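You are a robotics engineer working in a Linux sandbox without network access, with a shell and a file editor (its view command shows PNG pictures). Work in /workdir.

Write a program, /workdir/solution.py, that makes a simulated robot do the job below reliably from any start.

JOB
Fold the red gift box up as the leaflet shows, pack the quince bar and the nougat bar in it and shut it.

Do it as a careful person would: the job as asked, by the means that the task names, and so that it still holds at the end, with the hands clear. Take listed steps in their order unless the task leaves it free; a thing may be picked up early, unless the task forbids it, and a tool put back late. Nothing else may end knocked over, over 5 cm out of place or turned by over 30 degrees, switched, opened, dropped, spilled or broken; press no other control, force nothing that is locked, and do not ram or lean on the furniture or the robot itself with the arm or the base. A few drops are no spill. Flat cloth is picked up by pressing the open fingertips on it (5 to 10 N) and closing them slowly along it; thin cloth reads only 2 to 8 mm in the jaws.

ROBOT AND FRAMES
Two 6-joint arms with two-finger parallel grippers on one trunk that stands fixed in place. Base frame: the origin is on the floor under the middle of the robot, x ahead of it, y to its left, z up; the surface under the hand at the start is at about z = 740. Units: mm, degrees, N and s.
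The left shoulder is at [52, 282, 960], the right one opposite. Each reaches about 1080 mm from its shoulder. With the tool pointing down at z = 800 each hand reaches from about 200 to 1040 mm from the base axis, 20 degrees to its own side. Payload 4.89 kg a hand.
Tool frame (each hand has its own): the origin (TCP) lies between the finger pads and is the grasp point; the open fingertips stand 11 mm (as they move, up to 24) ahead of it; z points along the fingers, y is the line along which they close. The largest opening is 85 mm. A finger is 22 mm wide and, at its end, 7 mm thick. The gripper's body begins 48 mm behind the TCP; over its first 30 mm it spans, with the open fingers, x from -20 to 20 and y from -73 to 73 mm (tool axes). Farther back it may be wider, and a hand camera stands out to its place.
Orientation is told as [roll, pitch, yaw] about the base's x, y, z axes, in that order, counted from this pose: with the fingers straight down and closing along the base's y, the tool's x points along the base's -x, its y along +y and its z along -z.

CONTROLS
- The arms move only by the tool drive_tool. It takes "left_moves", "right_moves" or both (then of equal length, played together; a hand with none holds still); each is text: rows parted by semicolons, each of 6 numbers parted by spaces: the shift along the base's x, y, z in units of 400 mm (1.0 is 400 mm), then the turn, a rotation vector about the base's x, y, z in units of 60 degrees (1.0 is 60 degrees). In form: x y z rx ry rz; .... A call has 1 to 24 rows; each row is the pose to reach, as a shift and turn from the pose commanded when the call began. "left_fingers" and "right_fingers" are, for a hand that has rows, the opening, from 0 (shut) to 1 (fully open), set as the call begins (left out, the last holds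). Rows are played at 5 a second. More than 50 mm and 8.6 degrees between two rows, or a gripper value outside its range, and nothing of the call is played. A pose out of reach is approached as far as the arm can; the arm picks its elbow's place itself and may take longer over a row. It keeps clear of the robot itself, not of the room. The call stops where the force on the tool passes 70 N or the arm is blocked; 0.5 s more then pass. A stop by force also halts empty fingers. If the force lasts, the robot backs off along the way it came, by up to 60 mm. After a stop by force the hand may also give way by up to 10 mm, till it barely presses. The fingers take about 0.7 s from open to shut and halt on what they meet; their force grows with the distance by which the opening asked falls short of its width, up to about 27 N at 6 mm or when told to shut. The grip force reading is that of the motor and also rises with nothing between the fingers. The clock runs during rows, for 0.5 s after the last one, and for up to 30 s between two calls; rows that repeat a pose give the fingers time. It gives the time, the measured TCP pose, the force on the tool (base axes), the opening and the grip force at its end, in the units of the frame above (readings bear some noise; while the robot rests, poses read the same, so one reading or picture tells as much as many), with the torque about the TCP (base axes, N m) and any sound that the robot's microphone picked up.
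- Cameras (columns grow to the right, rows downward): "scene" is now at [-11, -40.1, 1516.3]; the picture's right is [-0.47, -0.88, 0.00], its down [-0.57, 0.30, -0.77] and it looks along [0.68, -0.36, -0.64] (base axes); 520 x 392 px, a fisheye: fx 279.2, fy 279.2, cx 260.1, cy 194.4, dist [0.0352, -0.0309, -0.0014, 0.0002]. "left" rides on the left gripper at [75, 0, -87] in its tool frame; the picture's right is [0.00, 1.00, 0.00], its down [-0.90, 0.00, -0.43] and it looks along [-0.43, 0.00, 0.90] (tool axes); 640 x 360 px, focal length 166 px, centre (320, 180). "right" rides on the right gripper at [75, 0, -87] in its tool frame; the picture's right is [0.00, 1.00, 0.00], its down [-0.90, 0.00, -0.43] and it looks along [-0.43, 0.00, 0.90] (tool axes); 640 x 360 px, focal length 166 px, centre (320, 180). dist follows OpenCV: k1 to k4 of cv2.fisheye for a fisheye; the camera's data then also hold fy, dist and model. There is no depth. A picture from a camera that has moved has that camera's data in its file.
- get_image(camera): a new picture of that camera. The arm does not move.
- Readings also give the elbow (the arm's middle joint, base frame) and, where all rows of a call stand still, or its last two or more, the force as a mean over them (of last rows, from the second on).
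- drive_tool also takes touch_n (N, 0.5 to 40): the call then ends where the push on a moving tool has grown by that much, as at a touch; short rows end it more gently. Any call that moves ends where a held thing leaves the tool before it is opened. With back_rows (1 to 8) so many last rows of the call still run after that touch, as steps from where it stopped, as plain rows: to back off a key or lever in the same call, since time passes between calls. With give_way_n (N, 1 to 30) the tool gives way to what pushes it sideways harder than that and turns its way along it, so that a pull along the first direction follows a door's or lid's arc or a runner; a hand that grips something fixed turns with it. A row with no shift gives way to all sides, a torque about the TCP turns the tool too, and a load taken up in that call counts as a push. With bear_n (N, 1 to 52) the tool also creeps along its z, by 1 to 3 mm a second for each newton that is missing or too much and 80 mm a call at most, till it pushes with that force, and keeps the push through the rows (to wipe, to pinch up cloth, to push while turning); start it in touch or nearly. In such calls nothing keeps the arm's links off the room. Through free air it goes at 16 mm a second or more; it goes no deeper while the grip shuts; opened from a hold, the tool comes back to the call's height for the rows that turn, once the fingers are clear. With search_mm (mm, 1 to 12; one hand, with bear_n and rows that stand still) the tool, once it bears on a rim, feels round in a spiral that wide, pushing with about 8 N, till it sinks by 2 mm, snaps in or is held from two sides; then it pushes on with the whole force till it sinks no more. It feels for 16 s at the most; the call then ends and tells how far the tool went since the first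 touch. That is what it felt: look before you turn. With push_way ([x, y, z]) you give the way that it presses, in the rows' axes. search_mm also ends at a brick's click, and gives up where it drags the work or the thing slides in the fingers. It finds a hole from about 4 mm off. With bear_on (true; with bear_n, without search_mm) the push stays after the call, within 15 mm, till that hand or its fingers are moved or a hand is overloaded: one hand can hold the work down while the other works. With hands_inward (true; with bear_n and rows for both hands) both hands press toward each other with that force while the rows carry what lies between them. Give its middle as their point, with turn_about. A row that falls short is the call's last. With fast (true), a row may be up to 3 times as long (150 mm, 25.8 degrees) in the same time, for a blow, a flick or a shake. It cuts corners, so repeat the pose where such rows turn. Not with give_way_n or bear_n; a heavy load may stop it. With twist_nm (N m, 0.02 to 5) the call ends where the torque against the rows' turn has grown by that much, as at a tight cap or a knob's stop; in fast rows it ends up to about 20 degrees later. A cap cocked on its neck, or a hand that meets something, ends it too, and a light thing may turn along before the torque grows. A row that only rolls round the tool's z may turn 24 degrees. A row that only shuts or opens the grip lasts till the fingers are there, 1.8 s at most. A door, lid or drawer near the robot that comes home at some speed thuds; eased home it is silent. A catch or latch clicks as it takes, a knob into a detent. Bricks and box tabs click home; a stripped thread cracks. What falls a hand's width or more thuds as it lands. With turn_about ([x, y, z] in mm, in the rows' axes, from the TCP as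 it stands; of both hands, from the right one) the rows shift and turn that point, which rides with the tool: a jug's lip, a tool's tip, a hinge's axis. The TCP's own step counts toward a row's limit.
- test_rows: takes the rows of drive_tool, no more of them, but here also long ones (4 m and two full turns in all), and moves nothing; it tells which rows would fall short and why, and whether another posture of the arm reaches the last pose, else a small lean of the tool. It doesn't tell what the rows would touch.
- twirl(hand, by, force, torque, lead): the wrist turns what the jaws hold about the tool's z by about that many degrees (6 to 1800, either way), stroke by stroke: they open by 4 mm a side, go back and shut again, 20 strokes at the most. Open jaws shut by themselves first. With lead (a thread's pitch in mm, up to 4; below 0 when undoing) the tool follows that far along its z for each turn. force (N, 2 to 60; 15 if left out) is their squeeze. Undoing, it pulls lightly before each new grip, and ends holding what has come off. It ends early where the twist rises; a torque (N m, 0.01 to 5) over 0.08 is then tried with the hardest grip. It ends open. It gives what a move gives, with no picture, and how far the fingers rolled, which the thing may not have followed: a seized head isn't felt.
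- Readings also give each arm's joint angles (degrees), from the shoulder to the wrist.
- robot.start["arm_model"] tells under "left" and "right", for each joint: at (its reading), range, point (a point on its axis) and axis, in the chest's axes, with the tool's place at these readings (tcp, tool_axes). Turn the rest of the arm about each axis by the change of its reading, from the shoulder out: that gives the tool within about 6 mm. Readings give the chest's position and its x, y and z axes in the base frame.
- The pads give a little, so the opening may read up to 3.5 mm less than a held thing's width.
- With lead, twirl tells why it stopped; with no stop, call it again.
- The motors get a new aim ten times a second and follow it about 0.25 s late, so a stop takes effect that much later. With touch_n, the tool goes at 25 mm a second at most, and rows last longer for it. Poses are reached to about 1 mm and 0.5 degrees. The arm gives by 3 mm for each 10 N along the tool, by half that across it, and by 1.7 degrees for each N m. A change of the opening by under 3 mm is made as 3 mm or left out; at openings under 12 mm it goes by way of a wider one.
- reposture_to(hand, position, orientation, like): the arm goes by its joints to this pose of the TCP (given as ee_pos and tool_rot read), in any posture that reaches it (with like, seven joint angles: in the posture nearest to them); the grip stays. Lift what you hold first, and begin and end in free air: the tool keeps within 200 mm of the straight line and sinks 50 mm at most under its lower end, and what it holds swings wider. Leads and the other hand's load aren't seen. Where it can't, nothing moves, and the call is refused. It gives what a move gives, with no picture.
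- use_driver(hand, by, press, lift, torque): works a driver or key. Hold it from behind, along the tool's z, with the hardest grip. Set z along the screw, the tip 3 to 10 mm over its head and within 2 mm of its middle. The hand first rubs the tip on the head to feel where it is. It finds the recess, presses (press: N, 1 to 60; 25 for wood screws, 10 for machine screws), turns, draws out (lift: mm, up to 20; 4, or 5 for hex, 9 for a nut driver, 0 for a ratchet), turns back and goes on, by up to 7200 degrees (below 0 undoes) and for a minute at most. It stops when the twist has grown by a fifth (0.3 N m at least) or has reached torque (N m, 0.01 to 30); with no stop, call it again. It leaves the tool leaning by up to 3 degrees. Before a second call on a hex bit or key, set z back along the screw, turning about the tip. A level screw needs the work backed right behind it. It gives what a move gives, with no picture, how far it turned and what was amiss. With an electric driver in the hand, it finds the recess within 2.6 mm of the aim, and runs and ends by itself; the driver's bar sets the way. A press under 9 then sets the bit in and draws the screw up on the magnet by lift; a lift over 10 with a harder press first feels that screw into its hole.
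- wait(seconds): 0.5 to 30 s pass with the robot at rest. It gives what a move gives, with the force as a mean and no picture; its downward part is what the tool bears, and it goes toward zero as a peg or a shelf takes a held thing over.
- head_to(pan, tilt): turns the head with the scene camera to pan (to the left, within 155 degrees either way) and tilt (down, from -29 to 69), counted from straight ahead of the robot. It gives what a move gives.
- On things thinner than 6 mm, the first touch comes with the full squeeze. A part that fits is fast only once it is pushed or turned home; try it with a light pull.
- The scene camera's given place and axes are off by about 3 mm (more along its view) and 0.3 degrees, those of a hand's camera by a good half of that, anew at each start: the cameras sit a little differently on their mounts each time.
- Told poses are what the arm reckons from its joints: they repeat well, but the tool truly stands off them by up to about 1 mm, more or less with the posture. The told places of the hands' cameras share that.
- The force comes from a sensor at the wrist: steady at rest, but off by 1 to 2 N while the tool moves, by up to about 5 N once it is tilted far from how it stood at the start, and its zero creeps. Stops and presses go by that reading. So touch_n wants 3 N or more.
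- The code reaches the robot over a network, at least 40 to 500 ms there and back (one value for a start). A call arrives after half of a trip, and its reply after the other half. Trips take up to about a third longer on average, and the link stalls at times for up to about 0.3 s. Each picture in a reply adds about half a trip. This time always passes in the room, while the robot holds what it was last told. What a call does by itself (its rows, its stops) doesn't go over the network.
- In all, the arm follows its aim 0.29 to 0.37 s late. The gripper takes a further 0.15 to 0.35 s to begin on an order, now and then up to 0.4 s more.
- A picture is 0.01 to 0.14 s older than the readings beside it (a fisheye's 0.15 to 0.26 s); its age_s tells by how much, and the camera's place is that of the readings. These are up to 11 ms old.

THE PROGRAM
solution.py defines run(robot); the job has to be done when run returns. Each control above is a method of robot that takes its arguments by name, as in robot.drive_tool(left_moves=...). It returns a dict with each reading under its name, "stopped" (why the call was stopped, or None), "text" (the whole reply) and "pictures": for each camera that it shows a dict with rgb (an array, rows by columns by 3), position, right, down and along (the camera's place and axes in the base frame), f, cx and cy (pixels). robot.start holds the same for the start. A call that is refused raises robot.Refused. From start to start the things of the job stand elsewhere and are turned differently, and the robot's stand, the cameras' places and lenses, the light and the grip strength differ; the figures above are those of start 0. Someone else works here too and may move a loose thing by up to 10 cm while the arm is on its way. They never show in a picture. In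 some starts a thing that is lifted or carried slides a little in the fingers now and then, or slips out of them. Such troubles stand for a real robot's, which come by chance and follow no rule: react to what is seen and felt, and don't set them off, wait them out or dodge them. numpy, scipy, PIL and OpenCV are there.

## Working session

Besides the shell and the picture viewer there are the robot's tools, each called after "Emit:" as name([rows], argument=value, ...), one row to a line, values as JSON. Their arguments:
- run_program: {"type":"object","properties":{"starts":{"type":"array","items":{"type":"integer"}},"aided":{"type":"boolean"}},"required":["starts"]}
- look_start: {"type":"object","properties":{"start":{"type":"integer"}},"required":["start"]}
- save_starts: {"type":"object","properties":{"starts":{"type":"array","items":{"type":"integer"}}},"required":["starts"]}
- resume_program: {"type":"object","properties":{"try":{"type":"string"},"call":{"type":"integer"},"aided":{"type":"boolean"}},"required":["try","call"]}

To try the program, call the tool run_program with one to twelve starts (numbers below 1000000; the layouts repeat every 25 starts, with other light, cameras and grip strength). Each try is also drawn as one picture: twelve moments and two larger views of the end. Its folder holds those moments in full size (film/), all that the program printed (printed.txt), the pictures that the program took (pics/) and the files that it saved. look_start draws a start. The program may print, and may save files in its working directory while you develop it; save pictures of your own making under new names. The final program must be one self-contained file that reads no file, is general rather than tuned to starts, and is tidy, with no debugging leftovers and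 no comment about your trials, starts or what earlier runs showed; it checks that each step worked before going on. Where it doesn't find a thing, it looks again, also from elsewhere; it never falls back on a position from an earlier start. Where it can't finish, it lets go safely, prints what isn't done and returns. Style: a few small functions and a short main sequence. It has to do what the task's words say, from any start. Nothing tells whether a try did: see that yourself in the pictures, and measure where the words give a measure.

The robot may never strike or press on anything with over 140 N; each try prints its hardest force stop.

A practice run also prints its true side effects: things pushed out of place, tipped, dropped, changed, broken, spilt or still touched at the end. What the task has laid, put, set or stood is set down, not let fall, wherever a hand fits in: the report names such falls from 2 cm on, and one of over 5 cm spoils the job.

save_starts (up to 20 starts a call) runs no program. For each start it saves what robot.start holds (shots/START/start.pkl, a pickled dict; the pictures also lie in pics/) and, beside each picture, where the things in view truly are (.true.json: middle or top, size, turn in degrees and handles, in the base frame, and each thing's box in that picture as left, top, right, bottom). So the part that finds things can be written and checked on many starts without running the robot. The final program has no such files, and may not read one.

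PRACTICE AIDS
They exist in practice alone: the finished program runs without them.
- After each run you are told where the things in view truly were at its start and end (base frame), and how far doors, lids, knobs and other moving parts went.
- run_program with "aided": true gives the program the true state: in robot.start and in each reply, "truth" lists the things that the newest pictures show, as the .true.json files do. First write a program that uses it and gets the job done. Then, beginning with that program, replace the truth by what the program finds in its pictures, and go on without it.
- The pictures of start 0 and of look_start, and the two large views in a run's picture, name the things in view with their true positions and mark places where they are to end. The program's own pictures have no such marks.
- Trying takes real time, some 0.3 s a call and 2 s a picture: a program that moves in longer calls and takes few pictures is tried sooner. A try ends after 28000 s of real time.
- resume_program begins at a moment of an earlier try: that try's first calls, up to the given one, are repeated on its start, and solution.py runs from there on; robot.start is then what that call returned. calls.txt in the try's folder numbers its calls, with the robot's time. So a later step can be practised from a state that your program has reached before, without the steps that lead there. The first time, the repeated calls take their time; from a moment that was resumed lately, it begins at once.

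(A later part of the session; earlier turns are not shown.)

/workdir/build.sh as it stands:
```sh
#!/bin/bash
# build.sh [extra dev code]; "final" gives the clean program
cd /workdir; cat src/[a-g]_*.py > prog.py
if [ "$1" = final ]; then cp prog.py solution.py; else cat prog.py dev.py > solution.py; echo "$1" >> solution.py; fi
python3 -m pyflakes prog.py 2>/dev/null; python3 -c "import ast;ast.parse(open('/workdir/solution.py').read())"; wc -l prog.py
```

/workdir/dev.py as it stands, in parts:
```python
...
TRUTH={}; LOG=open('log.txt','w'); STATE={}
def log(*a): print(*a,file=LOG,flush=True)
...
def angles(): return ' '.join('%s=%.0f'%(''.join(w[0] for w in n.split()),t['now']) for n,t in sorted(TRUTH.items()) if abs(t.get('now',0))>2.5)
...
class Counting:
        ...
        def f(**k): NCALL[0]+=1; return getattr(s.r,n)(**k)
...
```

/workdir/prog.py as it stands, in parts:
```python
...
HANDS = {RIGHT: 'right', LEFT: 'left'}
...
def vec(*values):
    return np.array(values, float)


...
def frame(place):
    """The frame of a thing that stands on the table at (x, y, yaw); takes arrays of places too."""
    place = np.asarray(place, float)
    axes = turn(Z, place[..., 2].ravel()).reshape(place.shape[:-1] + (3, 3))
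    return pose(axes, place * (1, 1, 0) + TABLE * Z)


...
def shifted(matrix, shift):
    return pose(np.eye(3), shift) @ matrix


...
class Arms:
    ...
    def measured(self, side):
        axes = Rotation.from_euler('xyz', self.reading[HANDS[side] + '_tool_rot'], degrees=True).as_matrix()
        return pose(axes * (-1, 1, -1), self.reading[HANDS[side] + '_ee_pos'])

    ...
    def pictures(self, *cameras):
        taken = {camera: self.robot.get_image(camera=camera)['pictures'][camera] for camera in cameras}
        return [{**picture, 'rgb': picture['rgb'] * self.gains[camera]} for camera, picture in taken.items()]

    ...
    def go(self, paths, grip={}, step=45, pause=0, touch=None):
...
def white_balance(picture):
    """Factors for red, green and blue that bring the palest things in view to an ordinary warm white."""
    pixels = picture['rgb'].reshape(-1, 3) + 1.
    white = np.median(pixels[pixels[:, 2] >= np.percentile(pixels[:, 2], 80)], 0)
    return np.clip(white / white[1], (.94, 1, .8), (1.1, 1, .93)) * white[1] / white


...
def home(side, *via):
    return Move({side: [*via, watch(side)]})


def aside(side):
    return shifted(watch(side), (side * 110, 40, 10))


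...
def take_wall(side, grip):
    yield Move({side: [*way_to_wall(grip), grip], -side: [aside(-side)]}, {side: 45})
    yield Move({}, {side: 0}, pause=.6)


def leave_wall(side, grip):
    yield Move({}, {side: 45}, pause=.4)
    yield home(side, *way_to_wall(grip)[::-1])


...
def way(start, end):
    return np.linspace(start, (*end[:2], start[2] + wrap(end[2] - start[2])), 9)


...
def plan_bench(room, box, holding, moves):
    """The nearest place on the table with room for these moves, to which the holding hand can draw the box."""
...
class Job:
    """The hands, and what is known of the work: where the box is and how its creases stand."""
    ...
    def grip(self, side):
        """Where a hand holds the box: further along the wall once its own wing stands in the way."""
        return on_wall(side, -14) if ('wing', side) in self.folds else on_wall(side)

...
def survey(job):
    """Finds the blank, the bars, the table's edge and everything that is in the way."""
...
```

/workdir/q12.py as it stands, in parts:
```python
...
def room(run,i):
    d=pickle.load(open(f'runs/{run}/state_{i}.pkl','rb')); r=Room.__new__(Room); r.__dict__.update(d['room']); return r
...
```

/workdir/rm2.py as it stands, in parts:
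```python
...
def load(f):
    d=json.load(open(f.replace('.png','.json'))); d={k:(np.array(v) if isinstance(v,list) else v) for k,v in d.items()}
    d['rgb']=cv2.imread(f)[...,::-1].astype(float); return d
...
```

View /workdir/runs/069_start154/film.png

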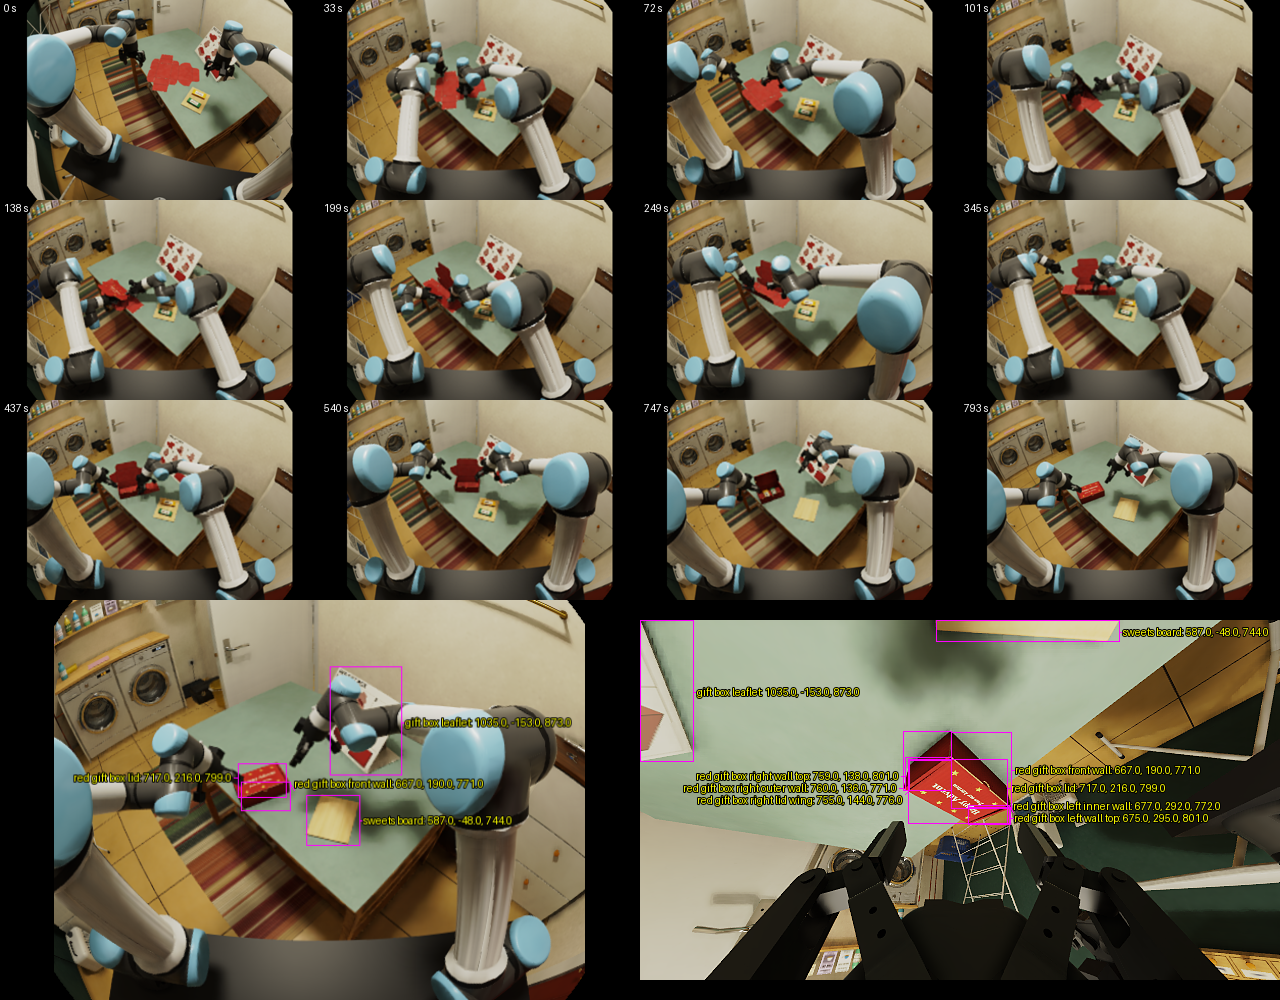

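```bash
cd /workdir && cat > mt.py <<'EOF'
import sys,glob,cv2,numpy as np
tiles=[]
for d in sorted(glob.glob(f'runs/{sys.argv[1]}_*')):
    fs=sorted(glob.glob(d+'/pics/*_right.png'))
    last=int(fs[-1].split('/')[-1][:3])
    before=[f for f in fs if int(f.split('/')[-1][:3])<last-10][-1]
    t=np.hstack([cv2.resize(cv2.imread(f)[70:230,235:405],None,fx=1.25,fy=1.25,interpolation=cv2.INTER_CUBIC) for f in (before,fs[-1])])
    cv2.putText(t,d.split('start')[1],(3,16),0,.6,(255,0,0),2); tiles.append(t)
while len(tiles)%3: tiles.append(tiles[0]*0)
cv2.imwrite('v.png',np.vstack([np.hstack(tiles[i:i+3]) for i in range(0,len(tiles),3)]))
EOF
python3 mt.py 069
sed -n 88,135p runs/069_start154/calls.txt | awk '{printf "%s:%s:%s ",$1,$2,substr($4,1,1)}'; echo; ls runs/069_start154/pics/*.png | xargs -n1 basename | tr '\n' ' ' | sed 's/.png//g'; echo; echo
sed -n 125,200p runs/069_start168/calls.txt | awk '{printf "%s:%s:%s ",$1,$2,substr($4,1,1)}'; echo; ls runs/069_start168/pics/*.png | xargs -n1 basename | tr '\n' ' ' | sed 's/.png//g'; ls runs/069_start168 runs/069_start168/film
```

```text
88:229.6:d 89:232.5:d 90:234.5:d 91:234.7:g 92:235.0:g 93:238.6:d 94:238.7:g 95:239.0:g 96:243.6:d 97:245.8:d 98:249.3:d 99:251.7:d 100:253.6:d 101:256.4:d 102:258.1:d 103:258.2:g 104:258.5:g 105:263.1:d 106:265.5:d 107:269.0:d 108:273.2:d 109:275.9:d 110:277.9:d 111:282.1:d 112:284.5:d 113:286.3:d 114:286.5:g 115:286.9:g 116:289.6:d 117:289.7:g 118:290.0:g 119:292.2:d 120:294.8:d 121:296.6:d 122:296.7:g 123:297.0:g 124:301.7:d 125:304.0:d 126:308.1:d 127:310.5:d 128:312.7:d 129:315.3:d 130:316.9:d 131:317.1:g 132:317.3:g 133:322.0:d 134:324.1:d 135:327.5:d 
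000_left 000_right 000_scene 003_scene 006_left 007_right 010_left 011_right 021_left 022_right 026_left 027_right 038_left 039_right 061_left 062_right 064_left 065_right 084_left 085_right 101_left 102_right 105_left 106_right 117_left 118_right 120_left 121_right 130_left 131_right 143_right 144_right 146_left 147_right 152_left 153_right 162_left 163_right 174_left 176_left 178_left 179_right 181_left 182_right 188_left 189_right 197_left 198_right 224_left 225_right 230_left 231_right 240_left 241_right 273_left 274_right 280_left 282_right 286_right 297_right 298_left 299_right 301_left 302_right 306_right 317_right 318_left 319_right 321_left 322_right 330_left 331_right 343_left 350_left 354_left 355_right 363_left 364_right 373_right 379_left 380_right 387_left 388_right 405_left 406_right 

125:352.7:d 126:357.3:d 127:360.0:d 128:362.1:d 129:362.6:g 130:363.4:g 131:366.5:d 132:367.0:g 133:367.6:g 134:369.5:d 135:370.0:g 136:370.6:g 137:375.0:d 138:376.8:d 139:379.3:d 140:382.7:d 141:385.2:d 142:388.0:d 143:388.4:g 144:389.0:g 145:392.4:d 146:392.9:g 147:393.6:g 148:398.6:d 149:401.3:d 150:404.8:d 151:407.6:d 152:409.9:d 153:412.8:d 154:414.8:d 155:415.3:g 156:415.9:g 157:420.9:d 158:423.5:d 159:429.2:d 160:434.1:d 161:439.2:d 162:441.7:d 163:442.2:g 164:442.8:g 165:451.0:d 166:455.0:d 167:460.8:d 168:463.4:d 169:463.8:g 170:464.5:g 171:472.9:d 172:477.8:d 173:482.7:d 174:487.8:d 175:489.5:d 176:492.4:d 177:494.2:d 178:496.6:d 179:498.7:d 180:500.5:d 181:502.0:d 182:504.9:d 183:507.1:d 184:510.0:d 185:511.3:d 186:516.5:d 187:520.0:d 188:525.1:d 189:526.7:d 190:528.5:d 191:530.0:d 192:532.3:d 193:533.6:d 194:536.1:d 195:537.9:d 196:540.8:d 197:541.3:g 198:541.9:g 199:544.6:d 200:547.5:d 
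000_left 000_right 000_scene 003_scene 006_left 007_right 010_left 011_right 022_left 023_right 026_left 027_right 038_left 039_right 062_left 063_right 065_left 066_right 085_left 086_right 103_left 104_right 106_left 107_right 117_left 118_right 129_right 131_right 133_left 134_right 138_left 139_right 149_left 150_right 161_left 162_left 164_left 165_right 168_left 169_right 176_left 177_right 180_left 181_right 190_left 191_right 199_left 200_right 206_left 207_right 236_left 237_right 242_left 243_right 251_left 252_right 285_left 286_right 292_left 293_right 298_right 308_right 309_left 310_right 312_left 313_right 318_right 328_right 329_left 330_right 332_left 333_right 342_left 343_right 355_left 361_left 365_left 366_right 375_left 376_right 384_right 391_left 392_right 398_left 399_right 416_left 417_right runs/069_start168:
calls.txt
film
film.png
pics
printed.txt
solution.py

runs/069_start168/film:
00_0s.png
01_47s.png
02_81s.png
03_124s.png
04_161s.png
05_234s.png
06_294s.png
07_410s.png
08_517s.png
09_713s.png
10_837s.png
11_958s.png
```

View /workdir/v.png

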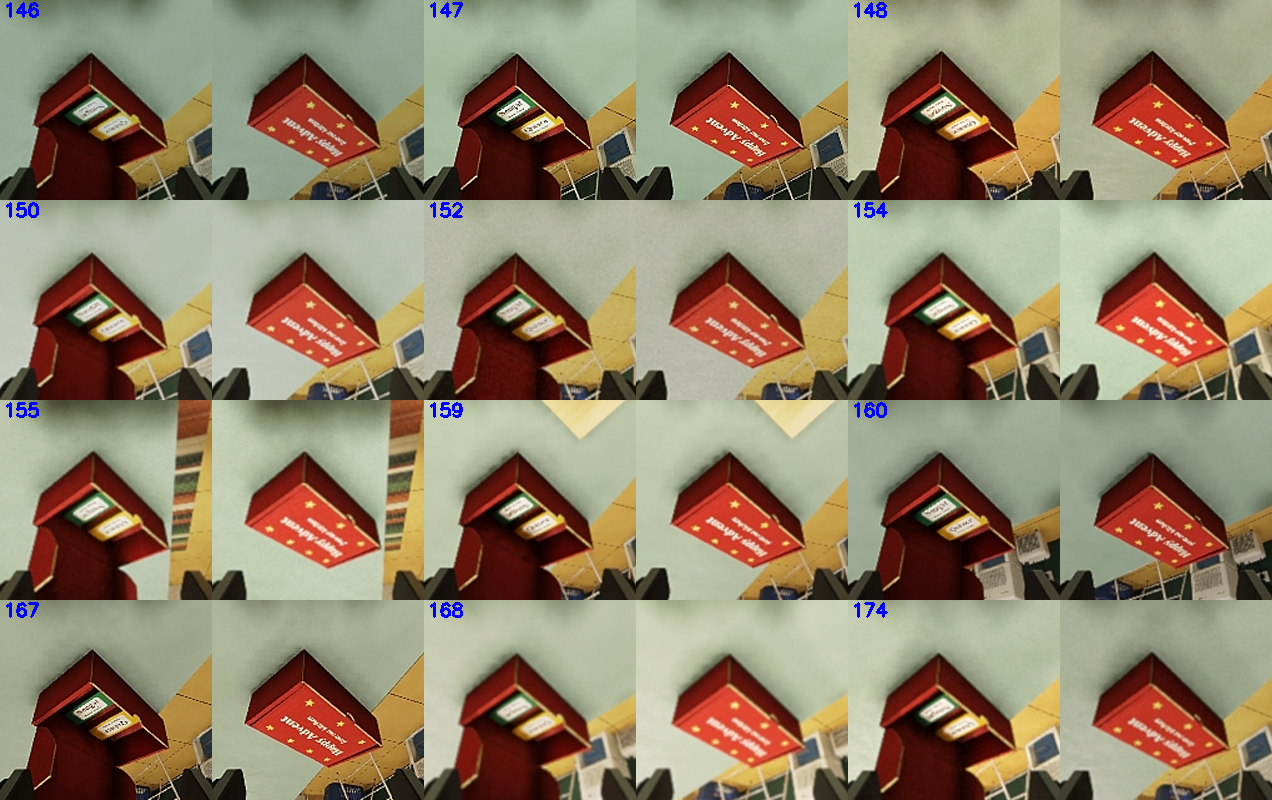

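```bash
cd /workdir && python3 - <<'EOF'
import cv2,numpy as np,json
def t(s,n,crop=True):
    im=cv2.imread(f'runs/069_start{s}/pics/{n}.png')[30:270,170:470].copy(); cv2.putText(im,f'{s} {n}',(3,16),0,.55,(255,0,0),2); return im
rows=[[t(154,n) for n in('105_left','106_right','117_left','118_right')],
      [t(168,n) for n in('168_left','169_right','176_left','177_right')],
      [t(168,n) for n in('180_left','181_right','190_left','191_right')]]
cv2.imwrite('v.png',np.vstack([np.hstack(r) for r in rows]))
for s,ns in((154,('102_right','106_right','118_right','121_right')),(168,('165_right','169_right','177_right','181_right','191_right','200_right','207_right'))):
    for n in ns:
        d=json.load(open(f'runs/069_start{s}/pics/{n}.json')); print(s,n,np.round(d['position']),np.round(d['along'],2),{k:v for k,v in d.items() if 'time' in k})
EOF
```

```text
154 102_right [472. 278. 980.] [ 0.82  0.06 -0.57] {}
154 106_right [477. 284. 980.] [ 0.82  0.05 -0.57] {}
154 118_right [476. 286. 980.] [ 0.82  0.04 -0.57] {}
154 121_right [500. 196. 981.] [ 0.79  0.24 -0.57] {}
168 165_right [710.  28. 840.] [ 0.07  0.78 -0.62] {}
168 169_right [710.  28. 840.] [ 0.07  0.78 -0.62] {}
168 177_right [592.   5. 981.] [ 0.59  0.57 -0.57] {}
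168 181_right [619. -12. 982.] [ 0.52  0.64 -0.57] {}
168 191_right [696. -81. 981.] [ 0.27  0.78 -0.57] {}
168 200_right [794.  -7. 840.] [-0.3   0.73 -0.61] {}
168 207_right [794.  -8. 840.] [-0.3   0.73 -0.61] {}
```

View /workdir/v.png

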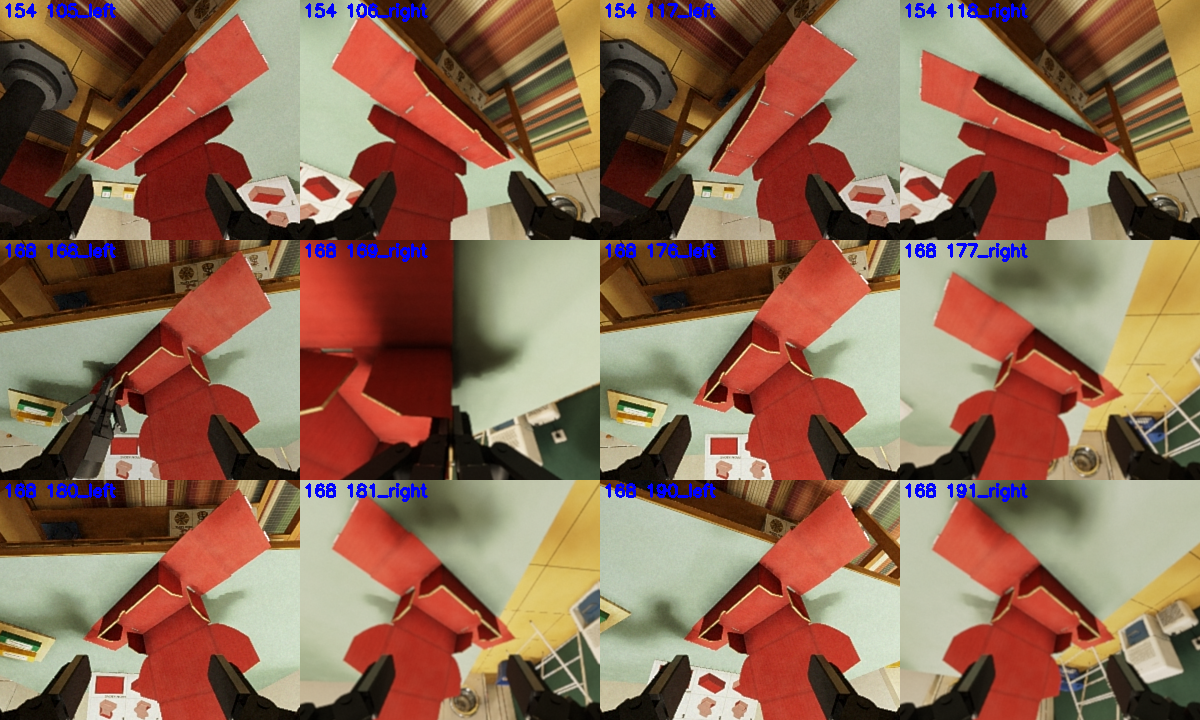

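```bash
cd /workdir && cat > e14.py <<'EOF'
import json
def _load(f):
    d=json.load(open(f.replace('.png','.json'))); d={k:(np.array(v) if isinstance(v,list) else v) for k,v in d.items()}
    d['rgb']=cv2.imread(f)[...,::-1].astype(float); return d
def rebuilt(robot,folder,side,folds):
    P=f'/workdir/runs/{folder}/pics/'; job=Job(robot)
    job.arms.gains={c:white_balance(_load(P+f'000_{c}.png')) for c in('scene','left','right')}
    p=_load(P+'003_scene.png'); p['rgb']=p['rgb']*job.arms.gains['scene']
    job.overview=lambda:[p]; survey(job); del job.overview
    box=job.arms.measured(-side)@np.linalg.inv(aside(-side))
    job.place=vec(*box[:2,3],np.degrees(np.arctan2(box[1,0],box[0,0]))); job.folds=folds; job.holder=side
    job.arms.told=job.arms.aim=job.arms.let_go={side:frame(job.place)@job.grip(side),-side:frame(job.place)@aside(-side)}
    log('place',job.place,'grip err',(job.arms.measured(side)-job.arms.aim[side])[:3,3]); return job
def show(job,side,tag):
    r=job.arms.reading; h=HANDS[side]; box=job.arms.aim[side]@np.linalg.inv(job.grip(side))
    log(tag,'t%.1f'%r['time'],'F box',np.array(r[h+'_ft_force'])@box[:3,:3],'M',np.round(np.array(r[h+'_moment'])@box[:3,:3],2),'w',r[h+'_gripper_width'],'tcp',np.array(r[h+'_ee_pos']))
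def drag_test(folder,side,folds,moves,**how):
    def run(robot):
        job=rebuilt(Counting(robot),folder,side,folds); grip=job.grip(side); holding=list(take_wall(side,grip))
        ms=[*holding,home(-side),*moves,*leave_wall(side,grip),*take_wall(-side,job.grip(-side))]
        bench=plan_bench(job.room,job.place,holding,ms); show(job,side,'before'); log('edge',job.room.edge)
        frames=frame(way(job.place,bench)[1:]); single=how.pop('single',False); lift=how.pop('lift',0)
        for part in ([f[None] for f in frames] if single else [frames]):
            try: job.arms.go({side:list(part@shifted(grip,lift*Z)),-side:list(part@aside(-side))},**how)
            except Trouble as t: log('STOP',t); show(job,side,'stop'); log(job.arms.reading['text'][:600]); break
            show(job,side,'moved')
        job.arms.pictures(HANDS[-side],'scene'); log(angles()); log({n:t['centre'] for n,t in TRUTH.items()})
    return run
EARS={(n,s):90 for n in('front ear','back ear') for s in HANDS}
EOF
./build.sh "$(cat e14.py)
run=drag_test('069_start168',RIGHT,{'front':90,'back':78,**EARS},list(right_back(LEFT)),step=20)"
```

```text
1346 prog.py
```

Emit:
resume_program(try="runs/069_start168", call=137, aided=true)

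```text
start 168: the program crashed; ended at 392 s after 3 calls; force stops 0; side effects: gift box front is still touched; picture: runs/070_start168/film.png
truly, at the start (base frame, mm): red gift box middle [803.0, 122.0, 741.0], turned -137.0 degrees; quince bar middle [624.0, -208.0, 757.0], turned 7.0 degrees; red gift box inside top [806.0, 119.0, 742.0], turned -137.0 degrees; nougat bar middle [618.0, -125.0, 756.0], turned 0.0 degrees; red gift box left front ear middle [828.0, 261.0, 741.0], turned to -0.0 degrees (shut 90.0, open 0.0); red gift box front wall middle [745.0, 185.0, 741.0], turned to 0.0 degrees (shut 90.0, open 0.0); red gift box right front ear middle [663.0, 107.0, 741.0], turned to -0.0 degrees (shut 90.0, open 0.0); red gift box left outer wall middle [892.0, 204.0, 741.0], turned to -0.0 degrees (shut 90.0, open 0.0); red gift box left wall top middle [915.0, 226.0, 741.0], turned to 0.0 degrees (shut 90.0, open 0.0); red gift box left inner wall middle [939.0, 248.0, 741.0], turned to 0.0 degrees (shut 90.0, open 0.0); sweets board middle [621.0, -167.0, 744.0], turned 4.0 degrees; red gift box right outer wall middle [715.0, 39.0, 741.0], turned to -0.0 degrees (shut 90.0, open 0.0); red gift box left back ear middle [943.0, 137.0, 741.0], turned to 0.0 degrees (shut 90.0, open 0.0); red gift box right wall top middle [691.0, 17.0, 741.0], turned to 0.0 degrees (shut 90.0, open 0.0); red gift box back wall middle [862.0, 59.0, 741.0], turned to -0.0 degrees (shut 90.0, open 0.0); red gift box right inner wall middle [668.0, -4.0, 741.0], turned to 0.0 degrees (shut 90.0, open 0.0)
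truly, at the end (base frame, mm): red gift box middle [781.0, 187.0, 741.0], turned -65.0 degrees; quince bar middle [624.0, -208.0, 757.0], turned 7.0 degrees; red gift box inside top [784.0, 188.0, 742.0], turned -65.0 degrees; nougat bar middle [618.0, -125.0, 756.0], turned 0.0 degrees; red gift box right front ear middle [789.0, 93.0, 769.0], turned to 90.0 degrees (shut 90.0, open 0.0); red gift box front wall middle [730.0, 163.0, 771.0], turned to 89.9 degrees (shut 90.0, open 0.0); red gift box right outer wall middle [832.0, 77.0, 741.0], turned to 0.0 degrees (shut 90.0, open 0.0); red gift box right back ear middle [852.0, 122.0, 774.0], turned to 89.2 degrees (shut 90.0, open 0.0); red gift box right wall top middle [845.0, 48.0, 741.0], turned to 0.5 degrees (shut 90.0, open 0.0); red gift box back wall middle [837.0, 213.0, 770.0], turned to 77.5 degrees (shut 90.0, open 0.0); red gift box left front ear middle [715.0, 254.0, 769.0], turned to 89.7 degrees (shut 90.0, open 0.0); red gift box right inner wall middle [859.0, 19.0, 741.0], turned to -0.0 degrees (shut 90.0, open 0.0); red gift box right lid wing middle [899.0, 126.0, 855.0], turned to -0.0 degrees (shut 90.0, open 0.0); red gift box lid middle [854.0, 221.0, 853.0], turned to -0.2 degrees (shut 90.0, open 0.0); red gift box left back ear middle [778.0, 283.0, 774.0], turned to 88.4 degrees (shut 90.0, open 0.0); red gift box left outer wall middle [730.0, 296.0, 741.0], turned to 0.1 degrees (shut 90.0, open 0.0)
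truly, parts that move: red gift box left front ear turns from 90 (shut) to 0 (open) degrees: -0 at the start, -6.8 to 164.4 on the way, 89.7 at the end; red gift box front wall turns from 90 (shut) to 0 (open) degrees: 0 at the start, -10.2 to 144.1 on the way, 89.9 at the end; red gift box right front ear turns from 90 (shut) to 0 (open) degrees: -0 at the start, -6.9 to 164.3 on the way, 90 at the end; red gift box left outer wall turns from 90 (shut) to 0 (open) degrees: -0 at the start, -0 to 0.3 on the way, 0.1 at the end; red gift box left wall top turns from 90 (shut) to 0 (open) degrees: 0 at the start, 0 to 0.1 on the way, 0.1 at the end; red gift box left inner wall turns from 90 (shut) to 0 (open) degrees: 0 at the start, 0 to 0 on the way, -0 at the end; red gift box right outer wall turns from 90 (shut) to 0 (open) degrees: -0 at the start, -0.1 to -0 on the way, 0 at the end; red gift box left back ear turns from 90 (shut) to 0 (open) degrees: 0 at the start, -8 to 162 on the way, 88.4 at the end
Traceback (most recent call last):
  File "solution.py", line 1493, in run
    job.arms.pictures(HANDS[-side],'scene'); log(angles()); log({n:t['centre'] for n,t in TRUTH.items()})
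                                                                   ~^^^^^^^^^^
KeyError: 'centre'
```

```bash
cd /workdir && cp final_069.py solution.py; cut -c1-330 runs/070_start168/log.txt; ls runs/070_start168/pics
```

```text
place [779.2 186.6 -95. ] grip err [ 1.1 -0.   0.4]
   plan_bench [779.2 186.6 -65. ] 44
before t375.0 F box [ 0.8 -0.3 -1. ] M [ 0.1  0.1 -0. ] w 1.9 tcp [719.5 135.  794.9]
edge [ 667.7  242.7 -134.9]
moved t390.5 F box [0.9 0.1 0.2] M [ 0.   0.1 -0. ] w 1.9 tcp [753.6 111.6 794.7]
bw=78 fw=90 lbe=88 lfe=90 rbe=89 rfe=90
174_left.json
174_left.png
175_scene.json
175_scene.png
```

```bash
cd /workdir && cmp solution.py runs/069_start146/solution.py && cmp solution.py prog.py && echo "solution.py is the file of the last 12 tries"; python3 -m pyflakes solution.py; grep -c -i "truth\|pickle\|open(" solution.py; tail -9 solution.py
```

```text
solution.py is the file of the last 12 tries
0


def run(robot):
    job = Job(robot)
    for index, step in enumerate(STEPS):
        if not carry_out(job, *step):
            print('Not done:', ', '.join(name for name, *_ in STEPS[index:]))
            return
    print('The box is folded, packed and shut.')
python3.13: No module named pyflakes
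```

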